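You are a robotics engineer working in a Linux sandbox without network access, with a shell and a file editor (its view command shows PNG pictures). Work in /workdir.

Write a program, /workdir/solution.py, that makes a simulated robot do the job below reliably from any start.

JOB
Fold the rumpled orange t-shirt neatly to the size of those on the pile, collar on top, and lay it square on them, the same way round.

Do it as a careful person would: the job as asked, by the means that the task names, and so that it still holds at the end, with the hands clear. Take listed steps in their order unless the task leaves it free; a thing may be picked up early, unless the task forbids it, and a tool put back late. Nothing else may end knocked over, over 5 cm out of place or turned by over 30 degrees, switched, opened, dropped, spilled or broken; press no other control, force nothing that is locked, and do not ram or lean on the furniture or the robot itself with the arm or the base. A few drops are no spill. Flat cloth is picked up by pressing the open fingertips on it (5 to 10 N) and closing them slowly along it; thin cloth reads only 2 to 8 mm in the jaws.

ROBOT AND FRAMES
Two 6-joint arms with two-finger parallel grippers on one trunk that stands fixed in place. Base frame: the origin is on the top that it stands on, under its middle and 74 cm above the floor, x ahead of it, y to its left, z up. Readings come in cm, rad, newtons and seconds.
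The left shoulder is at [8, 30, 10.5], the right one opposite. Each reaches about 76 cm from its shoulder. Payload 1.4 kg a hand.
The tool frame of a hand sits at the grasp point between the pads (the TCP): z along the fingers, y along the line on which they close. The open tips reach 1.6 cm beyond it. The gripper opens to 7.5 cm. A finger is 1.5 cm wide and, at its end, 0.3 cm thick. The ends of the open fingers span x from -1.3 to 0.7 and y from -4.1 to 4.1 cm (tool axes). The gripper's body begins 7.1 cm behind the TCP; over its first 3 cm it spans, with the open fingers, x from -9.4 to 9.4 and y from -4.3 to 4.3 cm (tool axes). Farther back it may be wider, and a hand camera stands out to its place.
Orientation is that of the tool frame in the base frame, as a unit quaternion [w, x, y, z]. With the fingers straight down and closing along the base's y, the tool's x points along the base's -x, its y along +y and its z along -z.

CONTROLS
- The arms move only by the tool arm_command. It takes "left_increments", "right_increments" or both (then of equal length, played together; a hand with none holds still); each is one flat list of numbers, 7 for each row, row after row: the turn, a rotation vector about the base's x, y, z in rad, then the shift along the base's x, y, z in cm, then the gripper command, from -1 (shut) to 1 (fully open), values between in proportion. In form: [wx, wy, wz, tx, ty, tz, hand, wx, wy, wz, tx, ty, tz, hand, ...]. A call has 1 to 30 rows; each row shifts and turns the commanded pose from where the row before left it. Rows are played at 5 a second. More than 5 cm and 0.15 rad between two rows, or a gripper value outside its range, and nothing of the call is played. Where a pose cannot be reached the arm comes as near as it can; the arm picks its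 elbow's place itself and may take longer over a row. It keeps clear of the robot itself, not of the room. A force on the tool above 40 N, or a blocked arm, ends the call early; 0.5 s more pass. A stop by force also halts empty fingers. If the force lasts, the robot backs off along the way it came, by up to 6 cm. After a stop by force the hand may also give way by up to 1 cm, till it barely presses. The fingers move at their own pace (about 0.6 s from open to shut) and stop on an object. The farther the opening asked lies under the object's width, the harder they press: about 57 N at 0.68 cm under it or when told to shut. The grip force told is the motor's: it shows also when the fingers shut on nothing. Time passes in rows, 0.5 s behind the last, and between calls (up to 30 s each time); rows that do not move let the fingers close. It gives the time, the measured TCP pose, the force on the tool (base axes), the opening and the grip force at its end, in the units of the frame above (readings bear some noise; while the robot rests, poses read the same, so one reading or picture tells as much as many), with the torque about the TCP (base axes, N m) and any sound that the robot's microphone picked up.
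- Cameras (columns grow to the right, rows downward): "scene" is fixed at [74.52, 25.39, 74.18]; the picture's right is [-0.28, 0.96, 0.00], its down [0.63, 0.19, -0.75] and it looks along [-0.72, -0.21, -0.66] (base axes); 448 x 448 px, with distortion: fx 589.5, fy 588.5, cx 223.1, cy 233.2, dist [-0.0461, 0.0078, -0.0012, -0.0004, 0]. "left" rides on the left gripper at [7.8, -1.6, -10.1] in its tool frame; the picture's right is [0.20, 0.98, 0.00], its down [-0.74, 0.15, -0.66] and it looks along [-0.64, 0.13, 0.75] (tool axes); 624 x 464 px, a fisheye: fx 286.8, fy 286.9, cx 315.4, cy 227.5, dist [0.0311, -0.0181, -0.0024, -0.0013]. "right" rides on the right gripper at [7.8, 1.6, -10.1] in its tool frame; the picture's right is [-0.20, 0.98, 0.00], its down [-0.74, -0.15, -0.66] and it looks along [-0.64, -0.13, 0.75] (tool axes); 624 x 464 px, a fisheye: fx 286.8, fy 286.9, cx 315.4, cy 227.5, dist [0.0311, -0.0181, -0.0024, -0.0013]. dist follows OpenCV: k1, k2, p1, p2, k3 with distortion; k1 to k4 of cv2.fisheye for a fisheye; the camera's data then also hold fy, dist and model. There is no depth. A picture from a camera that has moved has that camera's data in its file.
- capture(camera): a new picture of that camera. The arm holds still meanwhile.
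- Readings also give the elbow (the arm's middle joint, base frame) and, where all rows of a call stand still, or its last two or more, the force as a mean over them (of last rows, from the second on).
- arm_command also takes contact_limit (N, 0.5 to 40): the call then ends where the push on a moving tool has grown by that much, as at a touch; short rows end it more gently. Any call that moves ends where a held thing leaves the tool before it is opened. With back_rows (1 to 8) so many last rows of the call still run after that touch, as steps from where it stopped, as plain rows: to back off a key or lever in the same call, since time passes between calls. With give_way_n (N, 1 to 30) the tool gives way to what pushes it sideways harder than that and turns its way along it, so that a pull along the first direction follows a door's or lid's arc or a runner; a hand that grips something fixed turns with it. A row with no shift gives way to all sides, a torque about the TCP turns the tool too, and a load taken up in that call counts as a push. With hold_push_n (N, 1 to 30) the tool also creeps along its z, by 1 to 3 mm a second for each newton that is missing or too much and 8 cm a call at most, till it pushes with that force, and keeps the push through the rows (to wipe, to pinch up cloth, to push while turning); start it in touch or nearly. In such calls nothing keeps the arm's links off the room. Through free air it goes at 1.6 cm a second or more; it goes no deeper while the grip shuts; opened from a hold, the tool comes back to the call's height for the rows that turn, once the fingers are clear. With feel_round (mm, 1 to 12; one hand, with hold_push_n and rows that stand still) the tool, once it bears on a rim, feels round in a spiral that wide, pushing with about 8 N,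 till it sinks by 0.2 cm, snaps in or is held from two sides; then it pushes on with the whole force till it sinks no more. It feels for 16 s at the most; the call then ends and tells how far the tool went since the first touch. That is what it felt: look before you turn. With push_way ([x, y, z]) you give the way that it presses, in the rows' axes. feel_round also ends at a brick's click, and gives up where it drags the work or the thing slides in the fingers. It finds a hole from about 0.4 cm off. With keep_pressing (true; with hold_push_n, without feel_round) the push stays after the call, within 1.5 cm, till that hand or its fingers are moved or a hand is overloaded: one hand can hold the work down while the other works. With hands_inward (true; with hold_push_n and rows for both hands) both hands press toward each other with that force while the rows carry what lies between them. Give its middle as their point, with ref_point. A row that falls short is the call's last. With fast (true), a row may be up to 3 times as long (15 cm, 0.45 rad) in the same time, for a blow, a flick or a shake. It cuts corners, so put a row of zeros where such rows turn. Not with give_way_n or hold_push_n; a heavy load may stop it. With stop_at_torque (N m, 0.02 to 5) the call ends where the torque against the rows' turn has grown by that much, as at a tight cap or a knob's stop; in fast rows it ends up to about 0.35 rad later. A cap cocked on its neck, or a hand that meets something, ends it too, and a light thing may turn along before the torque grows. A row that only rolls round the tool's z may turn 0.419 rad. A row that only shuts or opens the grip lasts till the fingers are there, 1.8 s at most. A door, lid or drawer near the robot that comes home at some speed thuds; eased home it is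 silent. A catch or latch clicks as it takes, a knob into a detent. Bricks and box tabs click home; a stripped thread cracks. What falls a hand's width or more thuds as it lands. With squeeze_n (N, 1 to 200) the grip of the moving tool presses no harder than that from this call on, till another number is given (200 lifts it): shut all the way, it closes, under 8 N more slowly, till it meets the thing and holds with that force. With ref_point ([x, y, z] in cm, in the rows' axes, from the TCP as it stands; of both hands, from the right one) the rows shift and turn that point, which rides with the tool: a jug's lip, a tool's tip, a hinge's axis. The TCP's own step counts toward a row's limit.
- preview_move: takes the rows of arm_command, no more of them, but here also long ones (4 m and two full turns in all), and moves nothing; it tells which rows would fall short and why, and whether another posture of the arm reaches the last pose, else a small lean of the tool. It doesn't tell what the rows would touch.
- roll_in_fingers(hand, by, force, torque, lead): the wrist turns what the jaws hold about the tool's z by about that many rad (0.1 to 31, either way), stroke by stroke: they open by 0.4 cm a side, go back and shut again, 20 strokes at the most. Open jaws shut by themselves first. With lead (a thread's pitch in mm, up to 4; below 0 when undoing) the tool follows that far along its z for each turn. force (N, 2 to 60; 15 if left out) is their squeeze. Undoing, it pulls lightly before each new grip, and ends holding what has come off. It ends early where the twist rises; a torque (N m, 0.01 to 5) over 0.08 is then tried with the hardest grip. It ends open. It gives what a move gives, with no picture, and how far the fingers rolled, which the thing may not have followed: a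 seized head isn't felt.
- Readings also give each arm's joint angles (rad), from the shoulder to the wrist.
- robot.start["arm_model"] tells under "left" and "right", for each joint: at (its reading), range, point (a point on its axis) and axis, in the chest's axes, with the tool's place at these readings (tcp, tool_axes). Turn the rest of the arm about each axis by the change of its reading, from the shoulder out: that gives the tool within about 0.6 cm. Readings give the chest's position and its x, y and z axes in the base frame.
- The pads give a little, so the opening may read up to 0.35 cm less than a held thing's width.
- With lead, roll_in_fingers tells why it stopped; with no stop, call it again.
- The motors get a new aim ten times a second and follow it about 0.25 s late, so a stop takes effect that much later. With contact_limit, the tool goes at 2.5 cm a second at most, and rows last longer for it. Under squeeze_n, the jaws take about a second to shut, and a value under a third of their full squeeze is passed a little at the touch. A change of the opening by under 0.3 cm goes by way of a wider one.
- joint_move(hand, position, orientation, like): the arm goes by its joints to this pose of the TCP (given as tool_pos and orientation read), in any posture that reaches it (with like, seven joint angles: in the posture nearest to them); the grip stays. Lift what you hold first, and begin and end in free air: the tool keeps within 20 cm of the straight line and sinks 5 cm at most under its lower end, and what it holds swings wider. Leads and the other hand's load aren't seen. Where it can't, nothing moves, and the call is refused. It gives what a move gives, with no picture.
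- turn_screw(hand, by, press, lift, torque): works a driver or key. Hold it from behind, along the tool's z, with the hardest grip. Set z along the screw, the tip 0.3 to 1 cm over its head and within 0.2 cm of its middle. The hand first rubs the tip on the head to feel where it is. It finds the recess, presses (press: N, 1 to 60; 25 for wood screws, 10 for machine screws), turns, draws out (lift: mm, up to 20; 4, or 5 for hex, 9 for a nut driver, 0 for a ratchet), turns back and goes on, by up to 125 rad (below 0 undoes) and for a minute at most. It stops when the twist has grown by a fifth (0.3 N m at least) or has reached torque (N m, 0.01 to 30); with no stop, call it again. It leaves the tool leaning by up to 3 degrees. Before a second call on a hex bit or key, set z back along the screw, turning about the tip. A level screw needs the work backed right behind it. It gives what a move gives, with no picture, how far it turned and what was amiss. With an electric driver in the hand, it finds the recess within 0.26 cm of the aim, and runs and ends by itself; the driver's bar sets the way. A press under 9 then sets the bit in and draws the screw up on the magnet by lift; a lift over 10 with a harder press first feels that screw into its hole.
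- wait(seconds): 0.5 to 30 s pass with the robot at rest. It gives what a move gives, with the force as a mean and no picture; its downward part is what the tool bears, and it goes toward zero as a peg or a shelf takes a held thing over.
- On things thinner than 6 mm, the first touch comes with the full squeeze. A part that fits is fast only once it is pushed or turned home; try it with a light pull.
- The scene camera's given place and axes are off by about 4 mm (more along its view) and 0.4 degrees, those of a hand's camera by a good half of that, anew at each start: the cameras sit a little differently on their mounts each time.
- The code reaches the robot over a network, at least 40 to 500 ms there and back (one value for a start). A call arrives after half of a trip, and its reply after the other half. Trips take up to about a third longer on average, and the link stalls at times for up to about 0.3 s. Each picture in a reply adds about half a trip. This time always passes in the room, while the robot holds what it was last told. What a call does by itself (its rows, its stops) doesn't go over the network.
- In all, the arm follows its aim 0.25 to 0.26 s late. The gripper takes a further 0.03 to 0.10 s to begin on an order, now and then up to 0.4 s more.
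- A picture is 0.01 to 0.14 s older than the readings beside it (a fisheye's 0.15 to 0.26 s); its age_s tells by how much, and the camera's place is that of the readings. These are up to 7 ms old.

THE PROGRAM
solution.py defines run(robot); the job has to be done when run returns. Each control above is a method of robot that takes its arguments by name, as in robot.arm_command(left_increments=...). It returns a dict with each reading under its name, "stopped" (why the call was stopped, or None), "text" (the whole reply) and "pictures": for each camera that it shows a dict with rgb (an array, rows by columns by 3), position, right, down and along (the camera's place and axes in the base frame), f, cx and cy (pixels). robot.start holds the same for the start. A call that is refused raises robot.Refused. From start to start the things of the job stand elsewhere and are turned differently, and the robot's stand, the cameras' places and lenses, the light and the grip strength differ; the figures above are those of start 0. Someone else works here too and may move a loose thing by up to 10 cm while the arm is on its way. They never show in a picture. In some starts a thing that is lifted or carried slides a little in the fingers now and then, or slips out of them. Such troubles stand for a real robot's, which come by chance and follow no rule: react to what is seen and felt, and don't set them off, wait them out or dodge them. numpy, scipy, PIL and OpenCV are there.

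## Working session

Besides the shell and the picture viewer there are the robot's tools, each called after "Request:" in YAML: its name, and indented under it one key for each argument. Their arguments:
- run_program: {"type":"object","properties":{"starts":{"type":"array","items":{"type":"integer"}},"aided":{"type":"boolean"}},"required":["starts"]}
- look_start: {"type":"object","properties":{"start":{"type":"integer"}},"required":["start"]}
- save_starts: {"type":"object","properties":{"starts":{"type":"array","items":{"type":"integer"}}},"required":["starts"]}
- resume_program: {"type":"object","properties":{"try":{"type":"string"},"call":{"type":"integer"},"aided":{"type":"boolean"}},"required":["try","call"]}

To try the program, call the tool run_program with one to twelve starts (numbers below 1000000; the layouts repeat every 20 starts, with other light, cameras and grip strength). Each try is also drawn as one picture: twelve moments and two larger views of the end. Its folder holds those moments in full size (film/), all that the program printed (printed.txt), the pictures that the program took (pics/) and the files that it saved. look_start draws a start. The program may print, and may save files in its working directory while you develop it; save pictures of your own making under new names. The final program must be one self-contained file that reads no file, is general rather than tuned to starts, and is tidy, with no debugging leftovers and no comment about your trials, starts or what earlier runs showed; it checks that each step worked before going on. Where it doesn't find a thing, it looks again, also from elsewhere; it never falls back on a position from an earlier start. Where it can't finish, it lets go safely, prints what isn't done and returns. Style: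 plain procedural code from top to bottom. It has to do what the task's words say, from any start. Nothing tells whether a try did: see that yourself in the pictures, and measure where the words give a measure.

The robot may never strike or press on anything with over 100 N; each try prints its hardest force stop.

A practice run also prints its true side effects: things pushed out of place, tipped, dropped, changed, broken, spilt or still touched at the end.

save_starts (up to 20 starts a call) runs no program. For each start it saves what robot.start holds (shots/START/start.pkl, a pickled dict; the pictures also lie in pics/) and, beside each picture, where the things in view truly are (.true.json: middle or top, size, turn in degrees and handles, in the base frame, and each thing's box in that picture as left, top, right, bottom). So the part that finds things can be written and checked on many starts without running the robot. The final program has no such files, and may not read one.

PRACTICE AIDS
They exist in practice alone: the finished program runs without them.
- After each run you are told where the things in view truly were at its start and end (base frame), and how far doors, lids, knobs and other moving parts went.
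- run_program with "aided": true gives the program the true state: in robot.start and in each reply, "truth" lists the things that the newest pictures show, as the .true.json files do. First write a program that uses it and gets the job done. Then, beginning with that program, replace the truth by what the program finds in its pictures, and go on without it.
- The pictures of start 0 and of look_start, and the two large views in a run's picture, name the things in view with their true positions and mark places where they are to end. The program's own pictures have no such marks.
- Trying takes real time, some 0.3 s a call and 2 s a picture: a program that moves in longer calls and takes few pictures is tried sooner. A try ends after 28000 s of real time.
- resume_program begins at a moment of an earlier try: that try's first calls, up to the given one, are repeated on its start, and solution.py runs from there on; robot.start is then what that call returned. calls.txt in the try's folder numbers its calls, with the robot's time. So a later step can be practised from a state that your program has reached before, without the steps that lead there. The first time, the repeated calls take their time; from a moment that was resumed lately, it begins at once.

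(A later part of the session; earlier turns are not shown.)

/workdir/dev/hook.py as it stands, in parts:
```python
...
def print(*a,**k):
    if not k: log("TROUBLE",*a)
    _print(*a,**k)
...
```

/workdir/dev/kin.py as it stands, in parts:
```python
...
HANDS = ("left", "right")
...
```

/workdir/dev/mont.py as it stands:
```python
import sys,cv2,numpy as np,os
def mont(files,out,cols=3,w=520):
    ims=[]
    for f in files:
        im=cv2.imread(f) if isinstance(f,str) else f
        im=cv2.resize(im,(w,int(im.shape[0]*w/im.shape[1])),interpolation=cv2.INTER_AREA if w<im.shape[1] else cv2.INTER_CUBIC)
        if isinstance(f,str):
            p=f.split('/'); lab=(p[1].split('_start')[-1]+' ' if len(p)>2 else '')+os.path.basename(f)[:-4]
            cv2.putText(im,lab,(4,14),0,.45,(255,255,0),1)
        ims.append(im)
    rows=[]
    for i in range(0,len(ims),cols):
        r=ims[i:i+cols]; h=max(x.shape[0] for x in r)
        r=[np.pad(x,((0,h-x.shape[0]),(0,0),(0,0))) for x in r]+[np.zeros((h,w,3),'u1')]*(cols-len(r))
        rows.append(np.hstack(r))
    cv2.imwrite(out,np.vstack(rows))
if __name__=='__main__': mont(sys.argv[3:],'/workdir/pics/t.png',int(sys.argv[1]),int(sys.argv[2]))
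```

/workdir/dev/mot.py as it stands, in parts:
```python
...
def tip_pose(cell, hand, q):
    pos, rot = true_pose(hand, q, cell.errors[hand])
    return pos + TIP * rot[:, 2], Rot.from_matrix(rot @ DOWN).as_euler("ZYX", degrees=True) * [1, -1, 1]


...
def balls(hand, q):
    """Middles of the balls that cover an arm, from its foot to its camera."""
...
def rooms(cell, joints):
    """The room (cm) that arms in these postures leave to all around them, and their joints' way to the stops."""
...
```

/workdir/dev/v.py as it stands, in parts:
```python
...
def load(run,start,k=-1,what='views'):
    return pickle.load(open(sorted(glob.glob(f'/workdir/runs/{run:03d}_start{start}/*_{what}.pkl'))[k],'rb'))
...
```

```bash
cd /workdir/dev; cat see.py find.py
```

```text
# ---------------------------------------------------------------- cameras

SCALE = 5.0
CORNER = np.array([-10.0, -56.0])
GRID = CORNER + np.stack(np.mgrid[0:300, 0:560], -1) / SCALE
JOINT_DOUBT = np.array([0.006, 0.008, 0.008, 0.05, 0.05, 0.05])
MOUNT_DOUBT = np.array([0.004, 0.004, 0.004, 0.2, 0.2, 0.2])
FOOT_DOUBT = np.array([0.006, 0.02, 0.005, 1.0, 0.7, 0.4])
JOINT_PLAY = 0.003


def pixel(xy):
    """Row and column of table points in the top view."""
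    return (np.asarray(xy, float)[..., :2] - CORNER) * SCALE


def sample(image, xy, order=1):
    return ndi.map_coordinates(np.asarray(image, np.float32), np.moveaxis(pixel(np.atleast_2d(xy)), -1, 0),
                               order=order, mode="nearest")


def disc(radius):
    return cv2.getStructuringElement(cv2.MORPH_ELLIPSE, (2 * int(round(radius * SCALE)) + 1,) * 2)


def morph(mask, how, radius):
    return cv2.morphologyEx(mask.astype(np.uint8), how, disc(radius)) > 0


def rays(picture, pixels):
    """Viewing directions of pixels, in the camera's own axes."""
    lens = np.array([[picture["f"], 0, picture["cx"]], [0, picture["fy"], picture["cy"]], [0, 0, 1.0]])
    undistort = cv2.fisheye.undistortPoints if picture["model"] == "fisheye" else cv2.undistortPoints
    flat = undistort(np.array(pixels, float).reshape(-1, 1, 2), lens, np.array(picture["dist"], float))[:, 0]
    ways = np.c_[flat, np.ones(len(flat))]
    return ways / np.linalg.norm(ways, axis=1, keepdims=True)


def project(view, points):
    """Columns and rows at which a view shows points; far outside where it cannot show them."""
    picture, k = view.picture, view.picture["dist"]
    x, y, z = np.moveaxis((points - view.origin) @ view.axes, -1, 0)
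    if picture["model"] == "fisheye":
        r = np.hypot(x, y) + 1e-9
        angle = np.arctan2(r, z)
        gain = angle * np.polyval([k[3], k[2], k[1], k[0], 1], angle * angle) / r
        a, b, seen = x * gain, y * gain, angle < 1.05
    else:
        x, y = x / np.maximum(z, 1), y / np.maximum(z, 1)
        r2 = x * x + y * y
        gain = np.polyval([k[4], k[1], k[0], 1], r2)
        a = x * gain + 2 * k[2] * x * y + k[3] * (r2 + 2 * x * x)
        b = y * gain + k[2] * (r2 + 2 * y * y) + 2 * k[3] * x * y
        seen = r2 < 1
    return (np.where(seen, picture["f"] * a + picture["cx"], -99).astype(np.float32),
            np.where(seen, picture["fy"] * b + picture["cy"], -99).astype(np.float32))


def tones(rgb):
    """Red against green and blue against green, which hardly change with the light, and the brightness."""
    r, g, b = np.moveaxis(cv2.GaussianBlur(np.asarray(rgb, np.float32), (0, 0), 0.8) + 2, -1, 0)
    return np.log(r / g), np.log(b / g), r, g


def colours(rgb, mat_tone):
    """Masks of the mat, the wood, the orange cloth and its print, judged against the mat's colour."""
    red, blue, r, g = tones(rgb)
    red, blue = red - mat_tone[0], blue - mat_tone[1]
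    return SimpleNamespace(mat=(red < 0.2) & (red > -0.25) & (abs(blue) < 0.16) & (g > 18),
                           wood=(red > 0.45) & (red < 0.75) & (blue < 0) & (r > 60),
                           warm=(red > 0.58) & (blue < -0.12) & (r > 28),
                           orange=(red - blue > 1.03) & (red > 0.66) & (r > 28),
                           blue=(blue > 0.42) & (red < 0.35) & (g > 25), pale=(blue > -0.02) & (r > 120),
                           glow=red - blue)


def mat_lines(picture, kinds):
    """Straight borders between mat and wood: the outward normal of each one's viewing plane, and its end rays."""
    red = tones(picture["rgb"])[2]
    mat = cv2.morphologyEx(kinds.mat.astype(np.uint8), cv2.MORPH_OPEN, np.ones((3, 3)))
    steps = np.arange(-3, 4.1, 0.5)
    edge, beyond = np.zeros((0, 2)), np.zeros((0, 2))
    for contour in cv2.findContours(mat, cv2.RETR_EXTERNAL, cv2.CHAIN_APPROX_NONE)[0]:
        if len(contour) < 100:
            continue
        border = contour[:, 0].astype(float)
        run = np.roll(border, -4, 0) - np.roll(border, 4, 0)
        out = np.c_[-run[:, 1], run[:, 0]] / (np.linalg.norm(run, axis=1, keepdims=True) + 1e-9)
        across = np.moveaxis(border[:, None] + out[:, None] * steps[:, None], -1, 0)[::-1]
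        profile = ndi.map_coordinates(red, across, order=1)
        dark, rise = profile[:, :1], profile[:, -3:].max(1, keepdims=True) - profile[:, :1]
        offset = steps[-1] + 0.25 - 0.5 * np.clip((profile - dark) / (rise + 1e-6), 0, 1).sum(1, keepdims=True)
        good = (ndi.map_coordinates(kinds.wood, across[:, :, -1], order=0) > 0) & (rise[:, 0] > 25)
        good &= np.hypot(border[:, 0] - picture["cx"], border[:, 1] - picture["cy"]) < 1.04 * picture["f"]
        edge = np.vstack([edge, (border + out * offset)[good][::2]])
        beyond = np.vstack([beyond, (border + out * 5)[good][::2]])
    if len(edge) < 25:
        return []
    edge, beyond, lines = rays(picture, edge), rays(picture, beyond), []
    chance = np.random.default_rng(0)
    while len(edge) >= 25 and len(lines) < 4:
        normals = np.cross(*edge[chance.integers(len(edge), size=(2, 300))])
        normals = normals[np.linalg.norm(normals, axis=1) > 0.03]
        near = abs(normals @ edge.T) < np.linalg.norm(normals, axis=1, keepdims=True) * 0.6 / picture["f"]
        if not len(near) or near.sum(1).max() < 25:
            break
        on = near[near.sum(1).argmax()]
        _, run, normal = np.linalg.svd(edge[on], full_matrices=False)[2]
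        ends = edge[on][[(edge[on] @ run).argmin(), (edge[on] @ run).argmax()]]
        lines.append((normal * np.sign((beyond[on] @ normal).sum()), ends - np.outer(ends @ normal, normal)))
        rest = abs(edge @ normal) > 2.5 / picture["f"]
        edge, beyond = edge[rest], beyond[rest]
    return lines


def make_view(name, picture, reading):
    """A picture with its camera's pose as the robot reads it, and the mat's borders in it."""
    red, blue, _, g = tones(picture["rgb"])
    green = (red < -0.15) & (blue < -0.03) & (g > 30)
    mat_tone = (np.median(red[green]), np.median(blue[green])) if green.sum() > 1500 else (-0.33, -0.23)
    view = SimpleNamespace(name=name, picture=picture, mat_tone=mat_tone, lines=[],
                           origin=np.array(picture["position"], float),
                           axes=np.array([picture["right"], picture["down"], picture["along"]], float).T)
    pos, rot = np.zeros(3), np.eye(3)
    if name in HANDS:
        pos, rot = np.array(reading[name + "_tool_pos"]), matrix(reading[name + "_orientation"])
        view.joints = joints_for(name, pos, rot)
    view.mount = (rot.T @ (view.origin - pos), rot.T @ view.axes)
    for normal, ends in mat_lines(picture, colours(picture["rgb"], mat_tone)):
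        facing = heading(view.axes @ normal)
        if abs(wrap(4 * facing)) < 80:
            view.lines.append((int(round(facing / 90)) % 4, ends))
    return view


def true_pose(hand, joints, errors):
    """Where a tool truly is at these joint readings. The errors: six of joints, six of camera, six of the foot."""
    points, rot = chain(hand, joints + errors[:6])
    lean = cv2.Rodrigues(errors[12:15].copy())[0]
    return foot(hand) + errors[15:] + lean @ (points[-1] - foot(hand)), lean @ rot


def camera_pose(view, errors, play):
    """Where a view's camera truly was, given the lasting errors and the joints' play in this view."""
    pos, rot = true_pose(view.name, view.joints + play, errors) if view.name in HANDS else (np.zeros(3), np.eye(3))
    return pos + rot @ (view.mount[0] + errors[9:12]), rot @ view.mount[1] @ cv2.Rodrigues(errors[6:9].copy())[0]


def line_misses(view, errors, play, mat):
    """By how much, in units of their precision, a view's borders miss the mat's four sides."""
    origin, axes = camera_pose(view, errors, play)
    misses = [np.zeros(0)]
    for side, ends in view.lines:
        out = toward(mat[4] + 90 * side)
        misses.append(ends @ axes.T @ unit(at(out * origin[2], mat[side] - out @ origin[:2])) / 0.0012)
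    return np.concatenate(misses)


def slopes(function, x):
    value = function(x)
    return value, np.array([(function(x + 1e-5 * step) - value) / 1e-5 for step in np.eye(len(x))]).T


def distrust(misses, limit):
    """A variance for each miss that grows fast for borders which miss by more than the limit."""
    return np.repeat(1 + (misses.reshape(-1, 2) ** 2).mean(1) ** 2 / limit ** 4 * (1 + limit ** 2), 2)


def calibrate(cell, views):
    """Finds the errors of arms and cameras, and the mat's sides, that fit all views together."""
    names = HANDS + ("scene",)
    arm = np.r_[JOINT_DOUBT, MOUNT_DOUBT, FOOT_DOUBT]
    doubt = np.r_[arm, arm, 1.7 * arm, [99.0] * 4, 0.5]
    x = np.r_[np.zeros(54), [25.0] * 4, 0.0]
    for limit in (None, None, None, None, 150, 100, 70, 50, 30, 20, 15):
        weight, pull = np.diag(doubt ** -2.0), -x / doubt ** 2
        for view in (view for view in views if view.lines):
            own = np.r_[18 * names.index(view.name) + np.arange(18), 54:59]
            misses, slope = slopes(lambda v: line_misses(view, v[:18], np.zeros(6), v[18:]), x[own])
            noise = np.diag(distrust(misses, limit) if limit else 400 + misses ** 2 / 4)
            trust = np.linalg.inv(noise + JOINT_PLAY ** 2 * slope[:, :6] @ slope[:, :6].T)
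            weight[np.ix_(own, own)] += slope.T @ trust @ slope
            pull[own] -= slope.T @ trust @ misses
        x = x + np.linalg.solve(weight, pull)
    cell.errors, cell.mat = dict(zip(names, x[:54].reshape(3, 18))), x[54:]


def register(cell, view):
    """Corrects a view's pose by the calibration and by the mat's borders that it shows."""
    errors, play = cell.errors[view.name], np.zeros(6)
    for limit in (40, 20, 8, 4) if view.name in HANDS and view.lines else ():
        misses, slope = slopes(lambda v: line_misses(view, errors, v, cell.mat), play)
        trusted = slope.T / distrust(misses, limit)
        play = play - np.linalg.solve(trusted @ slope + np.eye(6) / JOINT_PLAY ** 2,
                                      trusted @ misses + play / JOINT_PLAY ** 2)
    view.origin, view.axes = camera_pose(view, errors, play)
    view.play = play
    return view


def from_above(view, height):
    """The view as it would look from straight above if all it shows lay at this height."""
    points = np.dstack([GRID, np.full(GRID.shape[:2], height)])
    rgb = cv2.remap(np.ascontiguousarray(view.picture["rgb"]), *project(view, points), cv2.INTER_LINEAR)
    top = colours(rgb, view.mat_tone)
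    top.rgb = rgb
    top.seen = morph(rgb.any(2), cv2.MORPH_ERODE, 0.4)
    top.sharp = view.picture["f"] * (view.origin[2] - height) / ((points - view.origin) ** 2).sum(2)
    return top


# ---------------------------------------------------------------- finding the shirt

HALF_PATTERN = np.array([[16, 0], [16, 26.3], [20.1, 25.2], [24.6, 33.2], [14.2, 39.3], [6.6, 42.2], [5.3, 43.4]])
PATTERN = np.vstack([HALF_PATTERN, [0, 42.2], HALF_PATTERN[::-1] * [-1, 1]])
PATTERN_MIDDLE = np.array([0.0, 22.0])
BADGE = np.array([0.0, 28.5])


def on_mat(cell, points, margin):
    return np.all([points @ toward(cell.mat[4] + 90 * side) < cell.mat[side] - margin for side in range(4)], axis=0)


def largest(mask):
    labels = ndi.label(mask)[0]
    return labels == 1 + np.argmax(np.bincount(labels.ravel(), minlength=2)[1:])


def area(mask):
    return mask.sum() / SCALE ** 2


def distances(mask):
    """How far (cm) each place lies outside a mask; negative inside."""
    return np.where(mask, 0.5 - ndi.distance_transform_edt(mask), ndi.distance_transform_edt(~mask) - 0.5) / SCALE


def border(mask):
    contours = cv2.findContours(mask.astype(np.uint8), cv2.RETR_EXTERNAL, cv2.CHAIN_APPROX_NONE)[0]
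    return CORNER + max(contours, key=len)[:, 0, ::-1] / SCALE


def hull(mask):
    return cv2.fillConvexPoly(mask.astype(np.uint8), cv2.convexHull(cv2.findNonZero(mask.astype(np.uint8))), 1) > 0


def silhouette(cell, views, height=0.3):
    """The cloth on the mat: its mask, where the views tell anything, its outline and the print that shows."""
    tops = [from_above(view, height) for view in views]
    vote = sum(top.sharp ** 2 * top.seen * (1.0 * (top.warm | top.blue) - 1.5 * top.mat) for top in tops)
    vote = vote * on_mat(cell, GRID, 0.6)
    mask = ndi.binary_fill_holes(largest(morph(morph(vote > 0, cv2.MORPH_OPEN, 0.4), cv2.MORPH_CLOSE, 0.6)))
    if area(mask) < 12:
        return None
    mask = ndi.binary_fill_holes(mask | hull(mask) & morph(mask, cv2.MORPH_DILATE, 2.5) & (vote >= 0))
    known = morph(vote != 0, cv2.MORPH_CLOSE, 0.6) | mask
    rim = border(mask)
    inner, pale = morph(mask, cv2.MORPH_ERODE, 1.0), []
    for top in tops:
        cloth = inner & ndi.binary_fill_holes(top.warm | top.blue)
        if cloth.any():
            pale.append(cloth & (top.glow < np.median(top.glow[cloth]) - 0.35))
    return SimpleNamespace(mask=mask, known=known, outside=distances(mask), middle=GRID[mask].mean(0),
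                           rim=rim[sample(morph(known, cv2.MORPH_ERODE, 0.6), rim) > 0.5],
                           badge=GRID[mask & morph(np.any([top.blue for top in tops], axis=0), cv2.MORPH_OPEN, 0.4)],
                           printed=max(map(area, pale), default=0))


def pattern_distances():
    cut = np.zeros((400, 400), np.uint8)
    cv2.fillPoly(cut, [np.round(16 * ((PATTERN - PATTERN_MIDDLE) * SCALE + 200)[:, ::-1]).astype(np.int32)], 1, shift=4)
    return distances(cut > 0) + 0.5 / SCALE


PATTERN_DISTANCES = pattern_distances()
PATTERN_RIM = np.vstack([np.linspace(a, b, int(np.linalg.norm(b - a) / 1.5) + 1, endpoint=False)
                         for a, b in zip(PATTERN, np.roll(PATTERN, -1, 0))])


def warp(lie):
    """A lie tells how the shirt lies: its middle, its turn, its fold's heading and offset, its shear and stretch."""
    return spin("z", lie[2])[:2, :2] @ [[1 + lie[6] / 100, lie[5] / 100], [lie[5] / 100, 1 + lie[7] / 100]]


def past_fold(lie, points):
    return points @ toward(lie[3]) - lie[4]


def mirrored(lie, points):
    return points - 2 * past_fold(lie, points)[..., None] * toward(lie[3])


def unfolded(lie, marks):
    return lie[:2] + (np.asarray(marks, float) - PATTERN_MIDDLE) @ warp(lie).T


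def on_table(lie, marks):
    points = unfolded(lie, marks)
    return np.where(past_fold(lie, points)[..., None] > 0, mirrored(lie, points), points)


def in_pattern(lie, points):
    return (points - lie[:2]) @ np.linalg.inv(warp(lie)).T + PATTERN_MIDDLE


def off_pattern(lie, points):
    pixels = (in_pattern(lie, np.atleast_2d(points)) - PATTERN_MIDDLE) * SCALE + 200
    return ndi.map_coordinates(PATTERN_DISTANCES, np.moveaxis(pixels, -1, 0), order=1, mode="nearest")


def off_shirt(lie, points):
    return np.maximum(np.minimum(off_pattern(lie, points), off_pattern(lie, mirrored(lie, points))),
                      past_fold(lie, points))


def straight_edges(cloth):
    """Heading and offset of the longest straight pieces of the outline that have nearly all cloth behind them."""
    found, inside = [], GRID[::5, ::5][cloth.mask[::5, ::5]]
    for way in np.arange(-180, 180, 2.0):
        offsets = np.percentile(inside @ toward(way), 92) + np.arange(0, 8, 0.3)
        counts = (abs(cloth.rim @ toward(way) - offsets[:, None]) < 0.6).sum(1)
        found.append((counts.max() * (1.5 - 0.5 * toward(way)[0]), way, offsets[counts.argmax()]))
    edges = []
    for _, way, offset in sorted(found, reverse=True):
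        if all(abs(wrap(way - other)) > 20 for other, _ in edges):
            edges.append((way, offset))
    return edges[:3]


def rough_lies(cloth):
    """The lies, with one of the outline's straight edges for a fold, that cover the cloth best."""
    table = np.stack(np.mgrid[-35:85, -70:85], -1).astype(float)
    stamp = np.stack(np.mgrid[-30:31, -30:31], -1).astype(float)
    lies = []
    for edge in straight_edges(cloth):
        fold, found = np.r_[0, 0, 0, edge], []
        past = past_fold(fold, table) > 0
        points = np.where(past[..., None], mirrored(fold, table), table)
        worth = sample(cloth.mask, points) * np.where(past, 0.3, 1) - 2 * sample(cloth.known & ~cloth.mask, points)
        for turn in range(0, 360, 10):
            shape = off_pattern(np.r_[0, 0, turn, np.zeros(5)], stamp) < 0
            score = cv2.matchTemplate(worth.astype(np.float32), shape.astype(np.float32), cv2.TM_CCORR)
            place = table[np.unravel_index(score.argmax(), score.shape)] + 30
            found.append((score.max(), np.r_[place, turn, edge, 0, 0, 0]))
        peaks = [own for i, own in enumerate(found) if own[0] >= max(found[i - 1][0], found[(i + 1) % 36][0])]
        lies += [lie for _, lie in sorted(peaks, key=lambda peak: -peak[0])[:5]]
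    return lies


def fit_shirt(cloth):
    """The lie of a smooth shirt with one fold that matches the silhouette best, and the places that differ."""
    bare = -distances(cloth.known & ~cloth.mask)

    def misses(lie):
        return np.r_[off_shirt(lie, cloth.rim[::5]), np.maximum(sample(bare, on_table(lie, PATTERN_RIM)), 0),
                     np.repeat(lie[5:] * [0.1, 0.2, 0.2], 4)]

    def differing(lie):
        return morph(cloth.known & ((off_shirt(lie, GRID) < 0) != cloth.mask), cv2.MORPH_OPEN, 0.2)

    def badness(lie):
        astray = np.linalg.norm(cloth.badge - on_table(lie, BADGE), axis=1) > 7
        return area(differing(lie)) + 10 * area(astray)

    lie = min((least_squares(misses, lie, loss="cauchy", f_scale=1.0, ftol=1e-3, diff_step=None, max_nfev=40).x
               for lie in rough_lies(cloth)), key=badness)
    return lie, badness(lie)


def block(mask, near):
    """The rectangle that a folded shirt fills. Its way, toward the collar, lies within 45 degrees of near."""
    rim, points = border(mask), GRID[mask]

    def crispness(turn):
        counts = [np.histogram((rim - rim.mean(0)) @ toward(own), 600, (-30, 30))[0] for own in (turn, turn + 90)]
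        return (ndi.gaussian_filter1d(np.array(counts, float), 3) ** 2).sum()

    turn = max(near + np.arange(-44.75, 45, 0.5), key=crispness)
    axes = np.array([toward(turn), toward(turn + 90)])
    low, high = np.percentile(points @ axes.T, [2, 98], axis=0)
    middle, size = (low + high) / 2 @ axes, (high - low) / 0.96
    return SimpleNamespace(middle=middle, way=axes[0], side=axes[1], length=size[0], width=size[1],
                           filled=area(mask) / size.prod(), jut=(abs((rim - middle) @ axes.T) - size / 2).max())


def pile_height(cell, views):
    """The height at which the views agree on where the blue print beside the mat lies."""
    heights, tracks = np.arange(0, 12, 0.05), []
    for view in views:
        top = from_above(view, 3.0)
        blue = ndi.binary_fill_holes(largest(top.blue & ~on_mat(cell, GRID, 0)))
        if area(blue) > 8 and top.warm[abs(distances(blue) - 2) < 0.3].mean() > 0.4:
            sight = at(GRID[blue].mean(0), 3.0) - view.origin
            tracks.append(view.origin + np.outer(heights - view.origin[2], sight / sight[2]))
    if len(tracks) >= 2:
        scatter = np.minimum(np.linalg.norm(tracks - np.median(tracks, axis=0), axis=2), 2).mean(0)
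        if scatter.min() < 1.2:
            return heights[scatter.argmin()]
    raise Trouble("the pile is not to be seen")


def pile_in(cell, view, height):
    """The top of the pile beside the mat, or None where the view does not show it."""
    top = from_above(view, height - 0.5)
    labels = ndi.label(morph(top.orange, cv2.MORPH_OPEN, 0.4))[0]
    mask = hull(labels == np.argmax(np.bincount(labels[~on_mat(cell, GRID, 0) & (labels > 0)], minlength=1)))
    if not 200 < area(mask) < 650 or area(mask & top.blue) < 8:
        return None
    mask = hull(mask | top.pale & morph(mask, cv2.MORPH_DILATE, 1.6))
    badge = GRID[mask & top.blue].mean(0)
    pile = block(mask, heading(GRID[mask].mean(0) - badge))
    pile.mask, pile.top, pile.badge = mask, height, badge
    return pile
```

```bash
cd /workdir/dev; cat dbg.py dbg2.py hook.py v.py sum.py fin.py lg.sh e13.py; cat /tmp/t14.py; cat fake.py dl.sh
```

```text
# ---------------------------------------------------------------- practice only
import time as _time, pickle as _pickle
np.set_printoptions(precision=2, suppress=True, linewidth=220)
DBG = SimpleNamespace(n=0, truth=None, t0=_time.time(), k=0)
def log(*a):
    with open('log.txt', 'a') as f: print(*a, file=f)
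def shirt():
    return DBG.truth
def _truth(r):
    for x in r.get('truth') or []:
        if x['name'] == 'orange t-shirt': DBG.truth = x; return {k: x[k] for k in x if k not in ('name', 'box')}
class Spy:
    def __init__(self, robot):
        self.robot = robot; self.start = robot.start; self.Refused = robot.Refused; _truth(robot.start); self.cell = None
    def __getattr__(self, k):
        def f(**kw):
            DBG.n += 1; r = getattr(self.robot, k)(**kw); log('#', DBG.n, k, r['text'][:300].replace('\n', ' ') if k == 'preview_move' else ''); return r
        return f
    def capture(self, camera):
        DBG.n += 1; r = self.robot.capture(camera=camera); log('#', DBG.n, 'cap', camera, _truth(r) or ''); return r
    def arm_command(self, **kw):
        DBG.n += 1; r = self.robot.arm_command(**kw); s = ''
        for h in HANDS:
            if h + '_increments' in kw:
                rows = np.reshape(kw[h + '_increments'], (-1, 7)); want = chain(h, self.cell.aim[h])[0][-1] + rows[:, 3:6].sum(0)
                q = joints_for(h, r[h + '_tool_pos'], matrix(r[h + '_orientation']))
                s += f" | {h[0]} tip {tip_pose(self.cell, h, q)[0].round(1)} {tip_pose(self.cell, h, q)[1].round().astype(int)} err {(r[h + '_tool_pos'] - want).round(1)} F {np.round(r[h + '_ft_force']).astype(int)} gap {r[h + '_finger_gap']}"
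        extra = [l for l in r['text'].split('\n') if not l.startswith(('left_', 'right_', 'chest', 'clock', 'left joints', 'right joints', 'stops so', 'hardest'))]
        log('#', DBG.n, 't', r['clock'], 'real', round(_time.time() - DBG.t0), 'rows', len(rows), s, *extra)
        return r
def dump(name, obj):
    _pickle.dump(obj, open(f'{DBG.n:03d}_{name}.pkl', 'wb'))
def show(name, rgb):
    cv2.imwrite(f'{DBG.n:03d}_{name}.jpg', np.ascontiguousarray(rgb[..., ::-1]), [cv2.IMWRITE_JPEG_QUALITY, 93])
def fuse(views,height=0.3):
    tops=[from_above(v,height) for v in views]
    w=[t.sharp**6*t.seen*(1e-3+(t.warm|t.blue|t.mat|t.wood))+1e-12 for t in tops]
    return (sum(x[...,None]*t.rgb for x,t in zip(w,tops))/sum(w)[...,None]).astype('u1')
def draw(views,cloth=None,lie=None,points=(),text='',polys=(),height=.3):
    im=np.ascontiguousarray(fuse(views,height)); px=lambda p:np.round(pixel(p)[...,::-1]).astype(np.int32)
    if cloth is not None:
        r=px(cloth.rim); im[r[:,1],r[:,0]]=(255,255,255)
    if lie is not None: cv2.polylines(im,[px(on_table(lie,PATTERN_RIM))],True,(0,0,255))
    for p in polys: cv2.polylines(im,[px(p)],True,(0,255,255))
    for p,c in zip(points,((255,0,0),(0,255,0),(255,255,0),(255,0,255))*9): cv2.circle(im,tuple(int(v) for v in px(p)),4,c,-1)
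    im=np.ascontiguousarray(im[60:,30:520]); cv2.putText(im,text,(4,32),0,.45,(255,255,255),1)
    return im
def _hook(name):
    def deco(f):
        old=globals()[name]; globals()[name]=lambda *a,**k:f(old,*a,**k)
    return deco
def rect(b): return np.array([b.middle+i*b.length/2*b.way+j*b.width/2*b.side for i,j in((1,1),(1,-1),(-1,-1),(-1,1))])
@_hook('play')
def _(old,cell,paths,*a,**how):
    r=room_along(cell,paths)
    if r<0.7: log('ROOM',round(r,1),[(divmod(int(x.argmin()),20),float(x.min().round(1))) for x in (rooms(cell,dict(zip(paths,j))) for j in zip(*paths.values())) if x.min()<.7][:6])
    if cell.reading['clock']>DBG.limit: raise RuntimeError('time')
    old(cell,paths,*a,**how)
DBG.limit=600
_print=print
def print(*a,**k):
    if not k: log("TROUBLE",*a)
    _print(*a,**k)
@_hook('learn_cell')
def _(old,cell):
    cell.robot.cell=cell; v=old(cell); log('mat',cell.mat); dump('cal',(cell.errors,cell.mat)); dump('calviews',v); return v
@_hook('silhouette')
def _(old,cell,views,height=.3):
    dump('views',views); c=old(cell,views,height); DBG.pic=dict(views=views,cloth=c,height=height); DBG.at=DBG.n
    if c: log('cloth',round(area(c.mask)),'printed',c.printed)
    show('top',draw(**DBG.pic)); return c
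@_hook('fit_shirt')
def _(old,c):
    lie,bad=old(c); log('fit',lie,round(bad),'creases',-past_fold(lie, unfolded(lie, [[0, 2], [0, 38]]))); DBG.pic.update(lie=lie,text=f'bad {bad:.0f}'); show('top',draw(**DBG.pic)); return lie,bad
@_hook('best_hold')
def _(old,*a):
    r=old(*a); log('hold',r); DBG.pic['text']+=f' rank {r[0]}'; return r
@_hook('pinch')
def _(old,cell,spots,**k):
    a,c=pinch_angles(cell,spots); log('pinch',[s[0] for s in spots.values()],a.round().tolist(),round(c,2))
    if DBG.at==DBG.n: show('top',draw(points=[s[0] for s in spots.values()],**DBG.pic))
    return old(cell,spots,**k)
@_hook('block')
def _(old,*a):
    b=old(*a); log('block',b.middle,heading(b.way),np.round([b.length,b.width,b.filled,b.jut],2)); return b
@_hook('pile_in')
def _(old,cell,view,height):
    dump('pile',view); p=old(cell,view,height); log('pile',height,p and p.badge)
    show('top',draw([view],polys=[rect(p),border(p.mask)] if p else [],height=height-.5)); return p
for _n in ('spread','shake_out','hang_and_lay','fold_far_side','fold_in_half','stack','put_down','take_packet','check_pile','trail'):
    _hook(_n)(lambda old,*a,_n=_n,**k:(log('==',_n,DBG.n),old(*a,**k))[1])
@_hook('pile_from_above')
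def _(old,cell,h):
    p=old(cell,h)
    if h==cell.pile.top: DBG.old=p; log('topview vs side',p.middle-cell.pile.middle)
    else: o=DBG.old; d=(border(p.mask)-o.middle)@np.transpose([o.way,o.side]); log('OVER',np.r_[d.max(0),-d.min(0)]-[o.length/2,o.width/2]*2,p.badge-o.badge)
    return p
@_hook('run')
def _(old,robot):
    try: old(Spy(robot))
    except Exception:
        import traceback; log(traceback.format_exc()); print('FAILED')
import sys,pickle,glob,os,time
sys.path.insert(0,'/workdir/dev')
for f in ('kin','see','mot','find','job','dbg','dbg2'): exec(compile(open(f'/workdir/dev/{f}.py').read(),f'/workdir/dev/{f}.py','exec'))
log=print
from mont import mont
def load(run,start,k=-1,what='views'):
    return pickle.load(open(sorted(glob.glob(f'/workdir/runs/{run:03d}_start{start}/*_{what}.pkl'))[k],'rb'))
def cell_of(run,start):
    e,m=load(run,start,0,'cal'); return SimpleNamespace(errors=e,mat=m,aim=dict(REST),keep_off=np.array([[28.5,-m[3]-11.5,0],[12,10,2]]),wall=-m[3]-27)
def zoom(v,x0,x1,y0,y1,s=10,h=.3,grid=False):
    X,Y=np.mgrid[x0:x1:1/s,y0:y1:1/s]; P=np.dstack([X,Y,X*0+h])
    im=cv2.remap(np.ascontiguousarray(v.picture['rgb'][...,::-1]),*project(v,P),cv2.INTER_CUBIC)
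    if grid:
        for x in range(int(np.ceil(x0/5))*5,int(x1),5): cv2.line(im,(0,int((x-x0)*s)),(8,int((x-x0)*s)),(255,255,255)); cv2.putText(im,str(x),(9,int((x-x0)*s)+4),0,.35,(255,255,255))
        for y in range(int(np.ceil(y0/5))*5,int(y1),5): cv2.line(im,(int((y-y0)*s),0),(int((y-y0)*s),8),(255,255,255)); cv2.putText(im,str(y),(int((y-y0)*s)-6,18),0,.35,(255,255,255))
    return im
import sys,re,glob,numpy as np
AB=dict(shake_out='SH',fold_far_side='FAR',fold_in_half='HALF',take_packet='PK',check_pile='CHK',put_down='PUT',trail='tr')
for d in sorted(glob.glob('/workdir/runs/%03d_start*'%int(sys.argv[1])),key=lambda d:int(d.split('start')[1])):
    o=[]; L=None; t=0; stage=''; pin=0
    for l in open(d+'/log.txt'):
        m=re.search(r'l tip \[([^]]*)\]',l)
        if m: L=np.array(m[1].split(),float)
        m=re.match(r'# \d+ t ([\d.]+)',l)
        if m: t=float(m[1])
        if m and stage=='take_packet':
            g=re.findall(r'gap ([\d.]+)',l)
            if pin and len(g)==2 and float(g[0])<2: o.append('g'+'/'.join(x[1:] if x[0]=='0' else x for x in g))
        if 'passed its limit' in l and l[0]=='#': o.append('F!'+l.split()[1])
        if 'out of reach' in l and l[0]=='#': o.append('OOR'+l.split()[1])
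        if 'blocked' in l: o.append('BLK'+l.split()[1])
        if l.startswith('cloth') and stage in('spread','hang_and_lay'): o.append('A'+l.split()[1])
        if l.startswith('cloth'): pin=0
        if l.startswith('block') and stage in('fold_in_half','take_packet','check_pile'): o.append('['+','.join(l.split('[')[-1].split()))
        if l.startswith('fit'): m=re.search(r'\] (\d+) creases \[(.*)\]',l); c=np.array(m[2].split(),float); o.append('b'+m[1]+('(%.1f,%.1f)'%tuple(c) if (abs(c-9.5)<4).all() else ''))
        if l.startswith('hold'): o.append('r'+l[6:].split(',')[0])
        if l.startswith('TROUBLE') or l.startswith('Runtime'): o.append('<'+l.strip().split(':',1)[-1][1:32]+'>')
        if l.startswith('=='):
            stage=l.split()[1]
            if stage in AB and stage!='shake_out': o.append(AB[stage]+l.split()[2])
        if l.startswith('pinch'): pin=1
        if l.startswith('pinch') and l.count('array')==1 and L is not None and L[2]<9 and L[1]>20:
            p=np.array(re.search(r'array\(\[([^]]*)\]',l)[1].split(','),float); o.append('len%.0f'%np.linalg.norm(p-L[:2]))
    print(d.split('start')[1]+':',*o,'t',round(t))
exec(open('/workdir/dev/v.py').read())
import re,ast
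r=int(sys.argv[1]); ims=[]
for d in sorted(glob.glob('/workdir/runs/%03d_start*'%r),key=lambda d:int(d.split('start')[1])):
    s=int(d.split('start')[1]); L=open(d+'/log.txt').read().split('\n')
    if len(sys.argv)>2 and str(s) not in sys.argv[2:]: continue
    for i,l in enumerate(L):
        if l.startswith('== check_pile'):
            c=[x for x in L[i:] if ' cap right' in x]
            if not c: continue
            c=c[0]; n=int(c.split()[1]); v=pickle.load(open(d+'/%03d_pile.pkl'%n,'rb')); sh={2:-5,14:-5,15:-5,18:-5,5:-10,6:-10,10:-10}.get(s%20,0); y=-27.5+sh
            im=zoom(v,12,45,y-16.5,y+16.5,12,6,False); px=lambda p:np.round((np.array(p)[...,1::-1]-[y-16.5,12])*12).astype(np.int32)
            cv2.polylines(im,[px([[28.5+a*11.45,y+b*9.45] for a,b in((1,1),(1,-1),(-1,-1),(-1,1))])],True,(255,255,255))
            if '{' in c:
                t=ast.literal_eval(c[c.index('{'):]); o=np.array([28.5,y,0]); print(s,n,'c',(t['centre']-o).round(1),'neck',(t['neck']-o).round(1),'top',t['top_z'],(t['corners']-o).round(1).tolist())
            cv2.putText(im,f'{s} #{n}',(4,14),0,.5,(255,255,0)); ims.append(im)
mont(ims,'/workdir/pics/t.png',4,396)
# run start from to
f=/workdir/runs/$(printf %03d $1)_start$2/log.txt
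awk -v a=$3 -v b=$4 '/^# /{n=$2} n>=a&&n<=b' $f | grep -v "cap [lr]" | sed "s/real [0-9]*//; s/  */ /g; s/tip //g; s/'//g; s/(the readings.*//; s/\[ /[/g; s/rows //; s/centre.*top_z/z/" | cut -c1-${5:-200}

def run(robot):
    import re
    cell = SimpleNamespace(robot=robot, reading=robot.start, errors={name: np.zeros(18) for name in HANDS + ("scene",)},
                           gap={hand: robot.start[hand + "_finger_gap"] for hand in HANDS}, missed=[], pile=None, keep_off=np.zeros((2, 3)), wall=-99)
    cell.aim = {hand: measured_joints(cell, hand) for hand in HANDS}; robot.cell=cell; rng=np.random.default_rng(1); U=rng.uniform; out=[]
    def test(kind,A,B,gap):
        rows={h+'_increments':row_between(h,np.r_[cell.aim[h],gap],np.r_[A[h],gap])+row_between(h,np.r_[A[h],gap],np.r_[B[h],gap]) for h in A}
        try: t=robot.robot.preview_move(**rows)['text']
        except robot.Refused as e: t='REF '+str(e)
        out.append((kind,dict(cell.aim),A,B,t))
    swing(cell,{'left':posture(cell,'left',np.array([40,28,10.]),(-58,20,0)),'right':posture(cell,'right',np.array([22,16,10.]),(35,28,0))},4)
    n=0
    while n<450:
        r=np.array([U(18,28),U(25,29)]); l=r+U(11,15)*toward(U(-18,0)); al=(U(-120,-10),U(0,35),0); ar=(U(10,130),U(22,40),0)
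        B={'left':posture(cell,'left',at(l,-1.7),al),'right':posture(cell,'right',at(r,-2.6),ar)}
        if not -0.5<rooms(cell,B).min(): continue
        A={'left':posture(cell,'left',at(l+[3,4],2),al),'right':posture(cell,'right',at(r+[0,-5],2),ar)}; test('half',A,B,4); n+=1
    for h in HANDS:
        swing(cell,REST); swing(cell,{h:posture(cell,h,np.array([22,8*SIDE[h],10.]),(-40*SIDE[h],0,0))},3.5); n=0
        while n<200:
            p=np.array([U(2,20),U(-8,30)*SIDE[h]]); a=(-U(-10,130)*SIDE[h],U(-25,10),0); B={h:posture(cell,h,at(p,-1.5),a)}
            if not -0.3<rooms(cell,B).min()<4: continue
            test(h,{h:posture(cell,h,at(p+[6,0],3),a)},B,3.5); n+=1
    dump('scan',out)
exec(open('/workdir/dev/v.py').read())
import re,collections
S=load(25,13,0,'scan')
c=collections.Counter((k,re.sub(r'[\d]+\.\d+','#',t)[:210]) for k,_,A,B,t in S)
for k,v in c.most_common(9): print(v,k)
"""Kinematic stand-in for dry runs: catches crashes and unreachable poses before a real try."""
import sys,os,pickle,json,copy
src=open('/workdir/solution.py').read(); os.makedirs('/tmp/dry',exist_ok=True); os.chdir('/tmp/dry'); os.system('rm -f /tmp/dry/*')
exec(compile(src,'/workdir/solution.py','exec'))
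class Fake:
    class Refused(Exception): pass
    def __init__(s,i):
        s.start=pickle.load(open(f'/workdir/shots/{i}/start.pkl','rb')); s.truth=json.load(open(f'/workdir/shots/{i}/pics/000_scene.true.json'))['things']
        s.sh=[x for x in s.truth if x['name'].startswith('folded')][0]['centre'][1]+27.5
        s.P={h:[np.array(s.start[h+'_tool_pos']),matrix(s.start[h+'_orientation']),1] for h in HANDS}; s.t=0; s.m={}; s.rays={}
        for n,p in s.start['pictures'].items():
            pos,R=s.P[n][:2] if n in HANDS else (np.zeros(3),np.eye(3))
            s.m[n]=(R.T@(p['position']-pos),R.T@np.array([p['right'],p['down'],p['along']]).T)
            H,W=p['rgb'].shape[:2]; s.rays[n]=rays(p,np.stack(np.mgrid[0:H,0:W][::-1],-1)).reshape(H,W,3)
        s.tex=np.zeros(GRID.shape[:2]+(3,),'u1'); s.tex[:]=(170,128,88); X,Y=GRID[...,0],GRID[...,1]-s.sh
        s.tex[(X>-5)&(X<43)&(Y>-16)&(Y<42)]=(70,100,80); s.tex[(X>44)|(Y<-43)]=(140,130,120)
        s.tex[(abs(X-28.5)<11.5)&(abs(Y+27.5)<9.5)]=(190,103,48); s.tex[np.hypot(X-33,Y+27.5)<2.5]=(70,100,190); s.bare=s.tex.copy(); s.X,s.Y=X,Y+s.sh
        c=s.truth[0]['centre']; s.tex[np.hypot(X-c[0],Y+s.sh-c[1])<10]=(190,103,48)
        s.start['pictures']={n:s.capture(n)['pictures'][n] for n in s.m}; s.start['truth']=s.truth
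    def capture(s,camera):
        pos,R=s.P[camera][:2] if camera in HANDS else (np.zeros(3),np.eye(3)); o=pos+R@s.m[camera][0]; A=R@s.m[camera][1]
        d=s.rays[camera]@A.T; P=o+d*(o[2]/np.maximum(-d[...,2],1e-3))[...,None]; px=pixel(P).astype('f4')
        p=dict(s.start['pictures'][camera]); p.update(position=o,right=A[:,0],down=A[:,1],along=A[:,2],rgb=cv2.remap(s.tex,px[...,1],px[...,0],cv2.INTER_LINEAR,borderValue=(140,130,120)))
        return dict(pictures={camera:p},truth=s.truth,text='',stopped=None)
    def arm_command(s,**kw):
        for h in HANDS:
            rows=np.reshape(kw.get(h+'_increments',[]),(-1,7)); assert len(rows)<=30
            for r in rows:
                k=3 if kw.get("fast") else 1; assert np.linalg.norm(r[:3])<=.15*k and np.linalg.norm(r[3:6])<=5*k and abs(r[6])<=1
                s.P[h]=[s.P[h][0]+r[3:6],Rot.from_rotvec(r[:3]).as_matrix()@s.P[h][1],r[6]]
                q=joints_for(h,*s.P[h][:2])
                if (q<LOW-[0,0,.25,0,0,0]).any() or (q>HIGH).any(): print('LIMIT',DBG.n,h,joints_for(h,*s.P[h][:2]))
            if len(rows): n=len(rows)
        s.t+=n*.2+.8; r=dict(stopped=None,text='',clock=round(s.t,1),pictures={})
        for h in HANDS:
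            r.update({h+'_tool_pos':s.P[h][0].copy(),h+'_orientation':np.roll(Rot.from_matrix(s.P[h][1]).as_quat(),1),h+'_ft_force':[0,0,0],h+'_ft_torque':[0,0,0],h+'_finger_gap':round(max(.7,(s.P[h][2]+1)*3.75),2),h+'_grip_force':10})
        return r

def paint(cell,m,badge=None):
    f=cell.robot.robot; f.tex=f.bare.copy(); f.tex[m]=(190,103,48)
    if badge is not None: f.tex[np.linalg.norm(GRID-badge,axis=2)<2.8]=(70,100,190)
ST=SimpleNamespace(k=0)
SEQ=[((-22,30),(23,32.6),1),((22.6,32.6),(-14.7,1.3),0),((-10,39.2),(-14.7,1.3),1),((-10,39.2),(-10,1.3),0)]
SEQ[1]=((-22.6,32.6),(14.7,1.3),0)
@_hook('hang_and_lay')
def _(old,cell,*a):
    old(cell,*a); l,r,up=SEQ[min(ST.k,3)]; ST.k+=1; L,R=(aimed_tip(cell,h)[:2]-[.5,0] for h in HANDS); l,r=np.array(l),np.array(r)
    t=heading(L-R)-heading(l-r); w=heading(L-R)+90
    lie=np.r_[(L+R)/2-spin('z',t)[:2,:2]@((l+r)/2-PATTERN_MIDDLE),t,w,R@toward(w),0,0,0]
    paint(cell,off_shirt(lie,GRID)<0,on_table(lie,BADGE) if up else None)
@_hook('shake_out')
def _(old,cell,*a):
    ST.k=0; f=cell.robot.robot; paint(cell,np.hypot((f.X-32)/6,(f.Y-cell.mat[1]+29)/22)<1); old(cell,*a)
def box(f,l,mid):
    d=GRID-mid; return (abs(d@toward(SLANT))<9.5)&(abs(d@toward(SLANT+90))<l/2)
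@_hook('fold_far_side')
def _(old,cell,*a):
    old(cell,*a); f=cell.robot.robot; ST.o=np.array([13.5,-11])+9.5*toward(SLANT); paint(cell,box(f,41,ST.o+19.2*toward(SLANT+90))|(np.linalg.norm(GRID-ST.o-36*toward(SLANT+90),axis=2)<6))
@_hook('fold_in_half')
def _(old,cell,*a):
    old(cell,*a); f=cell.robot.robot; paint(cell,box(f,22,ST.o+12*toward(SLANT+90)),ST.o+16*toward(SLANT+90))
if __name__=='__main__':
    for i in sys.argv[1:]: DBG.n=0; f=Fake(int(i)); run(f); print(i,'ok',round(f.t),'s',DBG.n,'calls')
grep -v cap ${1:-/tmp/dry/log.txt} | sed 's/err[^|]*gap/g/g; s/real [0-9]*//; s/  */ /g; s/tip //g' | cut -c1-${2:-170}
```

```bash
cd /workdir; cat > /tmp/t15.py <<'E'
exec(open('/workdir/dev/v.py').read())
import re,collections
S=load(25,13,0,'scan')
cell=SimpleNamespace(errors={n:np.zeros(18) for n in HANDS},keep_off=np.zeros((2,3)),wall=-99)
c=collections.Counter((k,re.sub(r'[\d]+\.?\d*','#',t)[:160]) for k,_,A,B,t in S)
for k,v in c.most_common(12): print(v,k)
for k,aim,A,B,t in S:
    if 'body' in t:
        cell.aim=aim; r=rooms(cell,B)
        arms={h:balls(h,B.get(h,aim[h])) for h in HANDS}
        s=''
        if k=='half':
            x=r[:400]; s=[(divmod(int(i),20),float(x[i].round(1))) for i in np.argsort(x)[:3]]
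        else:
            x=r[400:450]; s=[((10+int(i)//5,int(i)%5),float(x[i].round(1))) for i in np.argsort(x)[:2]]; x=r[450:470]; s+=[(int(i),float(x[i].round(1))) for i in np.argsort(x)[:2]]
        print(k,re.findall(r'[Rr]ows? [\d, and]+',t)[:1],[np.r_[tip_pose(cell,h,B[h])].round().astype(int)[[0,1,3,4]].tolist() for h in B],s)
E
python3 /tmp/t15.py | cut -c1-230
```

```text
417 ('half', 'every row is in reach')
181 ('left', 'every row is in reach')
181 ('right', 'every row is in reach')
12 ('half', "right hand would fall short: row # (row #: the arm would meet the robot's body; short by # cm and # rad; no clear posture reaches the last pose from here; it do")
12 ('left', "left hand would fall short: row # (row #: the arm would meet the robot's body; short by # cm and # rad; no clear posture reaches the last pose from here; it doe")
12 ('right', "right hand would fall short: row # (row #: the arm would meet the robot's body; short by # cm and # rad; no clear posture reaches the last pose from here; it do")
10 ('half', 'left hand would fall short: row #, # (row #: joint # at its end (# is at the shoulder); short by # cm and # rad; another posture of the arm reaches the last pos')
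6 ('half', 'left hand would fall short: row # (row #: joint # at its end (# is at the shoulder); short by # cm and # rad; another posture of the arm reaches the last pose)')
5 ('left', 'left hand would fall short: row # (row #: joint # at its end (# is at the shoulder); short by # cm and # rad; another posture of the arm reaches the last pose)')
5 ('right', 'right hand would fall short: row # (row #: joint # at its end (# is at the shoulder); short by # cm and # rad; another posture of the arm reaches the last pose)')
2 ('half', 'left hand would fall short: row # (row #: the arm would meet the other arm; short by # cm and # rad; no clear posture reaches the last pose from here; it does w')
1 ('half', 'left hand would fall short: row # (row #: the arm would meet the other arm; short by # cm and # rad; another posture of the arm reaches the last pose)')
half ['row 2 '] [[36, 25, -42, 35], [22, 27, 37, 33]] [((2, 11), 2.0), ((9, 11), 2.0), ((1, 10), 2.0)]
half ['row 2 '] [[32, 24, -84, 17], [21, 26, 31, 31]] [((2, 11), 0.4), ((1, 10), 1.2), ((1, 16), 1.3)]
half ['row 2 '] [[33, 25, -49, 33], [21, 29, 39, 38]] [((1, 10), 0.2), ((2, 11), 0.7), ((1, 12), 1.1)]
half ['row 2 '] [[33, 22, -90, 24], [19, 25, 39, 29]] [((2, 11), -0.4), ((1, 16), 0.9), ((1, 11), 1.5)]
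half ['row 2 '] [[37, 22, -60, 21], [24, 25, 23, 35]] [((2, 11), 1.3), ((1, 10), 2.5), ((2, 10), 2.6)]
half ['row 2 '] [[33, 23, -64, 30], [19, 27, 45, 33]] [((2, 11), 0.1), ((1, 16), 0.4), ((1, 10), 0.7)]
half ['row 2 '] [[30, 26, -97, 18], [19, 27, 42, 28]] [((2, 11), -0.0), ((1, 16), 0.1), ((1, 12), 0.7)]
half ['row 2 '] [[33, 24, -96, 1], [20, 25, 38, 28]] [((2, 11), 0.2), ((1, 16), 1.3), ((2, 10), 1.5)]
half ['row 2 '] [[32, 24, -65, 24], [19, 26, 43, 31]] [((2, 11), 0.2), ((1, 16), 0.7), ((1, 12), 1.2)]
half ['row 1, 2 '] [[36, 22, -118, 31], [22, 25, 32, 30]] [((3, 11), 0.2), ((2, 11), 0.4), ((2, 10), 1.7)]
half ['row 2 '] [[35, 24, -56, 32], [23, 26, 31, 34]] [((16, 13), 1.2), ((12, 13), 2.3), ((9, 11), 2.4)]
half ['row 2 '] [[35, 25, -81, 35], [21, 27, 42, 34]] [((2, 11), 0.2), ((1, 16), 1.6), ((3, 11), 1.7)]
half ['row 2 '] [[37, 26, -56, 32], [24, 27, 24, 39]] [((2, 11), 1.1), ((1, 10), 1.6), ((1, 11), 2.1)]
half ['row 2 '] [[33, 25, -38, 30], [21, 25, 33, 30]] [((9, 11), -0.0), ((16, 13), 0.1), ((12, 13), 1.3)]
half ['row 2 '] [[31, 26, -63, 29], [19, 27, 48, 30]] [((1, 16), 0.8), ((16, 13), 0.9), ((2, 11), 1.2)]
left ['row 2 '] [[8, 17, -11, -13]] [((15, 1), 2.6), ((15, 0), 5.1), (16, 10.3), (19, 11.0)]
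left ['row 2 '] [[6, 17, -42, 2]] [((15, 1), 2.0), ((19, 1), 2.8), (14, 6.1), (11, 6.6)]
left ['row 2 '] [[7, 15, -60, 7]] [((19, 1), -0.2), ((19, 0), 2.7), (14, 3.9), (11, 5.5)]
left ['row 2 '] [[7, 21, -20, -16]] [((15, 1), 0.2), ((19, 1), 1.3), (16, 12.7), (14, 14.4)]
left ['row 2 '] [[6, 18, -47, -6]] [((19, 1), 0.7), ((15, 1), 2.0), (14, 7.0), (11, 8.3)]
left ['row 2 '] [[19, 28, -129, -17]] [((16, 1), 0.3), ((12, 1), 0.4), (13, 16.2), (11, 16.6)]
left ['row 2 '] [[8, -3, -96, -11]] [((19, 4), 13.6), ((19, 3), 13.9), (16, 0.4), (19, 1.3)]
left ['row 2 '] [[20, 30, -126, -25]] [((12, 1), 0.4), ((10, 1), 0.4), (11, 15.1), (10, 17.0)]
left ['row 2 '] [[5, 17, -13, 4]] [((15, 1), 1.1), ((12, 1), 3.1), (11, 7.4), (16, 7.6)]
left ['row 2 '] [[8, 17, -1, 2]] [((15, 1), 0.8), ((12, 1), 3.0), (19, 9.1), (16, 9.7)]
left ['row 2 '] [[14, 20, -108, -14]] [((19, 1), -0.2), ((19, 2), 3.0), (14, 6.7), (11, 7.2)]
left ['row 2 '] [[3, 16, -6, -5]] [((15, 1), 1.8), ((12, 1), 3.3), (16, 6.8), (11, 7.5)]
left ['row 2 '] [[17, 24, -123, -15]] [((16, 1), 0.3), ((12, 1), 2.4), (11, 11.2), (14, 12.1)]
right ['row 2 '] [[4, -16, 30, 3]] [((15, 1), 2.3), ((12, 1), 4.7), (11, 4.4), (14, 5.5)]
right ['row 2 '] [[9, -19, 22, -9]] [((15, 1), 1.1), ((19, 1), 1.6), (16, 11.9), (14, 13.7)]
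right ['row 2 '] [[6, 4, 101, -10]] [((19, 4), 13.9), ((19, 3), 14.3), (16, 0.2), (19, 0.4)]
right ['row 2 '] [[5, -15, 6, 8]] [((15, 1), 2.9), ((13, 1), 4.2), (11, 4.9), (16, 5.7)]
right ['row 2 '] [[2, -17, 5, -20]] [((15, 1), 1.0), ((12, 1), 3.0), (16, 8.6), (19, 10.6)]
right ['row 2 '] [[9, -19, 7, -3]] [((15, 1), -0.1), ((15, 0), 2.6), (16, 11.7), (19, 12.1)]
right ['row 2 '] [[9, -16, 0, -1]] [((15, 1), 1.9), ((12, 1), 4.2), (19, 8.3), (16, 9.7)]
right ['row 2 '] [[3, 7, 19, -3]] [((10, 4), 21.4), ((10, 3), 23.1), (15, 0.2), (18, 1.4)]
right ['row 2 '] [[9, -20, 16, -5]] [((15, 1), 0.1), ((19, 1), 1.9), (16, 12.6), (19, 14.4)]
right ['row 2 '] [[5, -16, 17, 4]] [((15, 1), 1.9), ((12, 1), 4.1), (11, 6.9), (16, 6.9)]
right ['row 2 '] [[7, -4, 34, -6]] [((19, 1), 14.4), ((15, 1), 15.0), (16, 0.5), (19, 0.8)]
right ['row 2 '] [[3, -15, -9, 9]] [((13, 1), 1.0), ((15, 1), 2.7), (11, 4.3), (16, 6.1)]
right ['row 2 '] [[6, -16, 13, 7]] [((15, 1), 1.1), ((12, 1), 3.2), (11, 7.8), (16, 7.8)]
```

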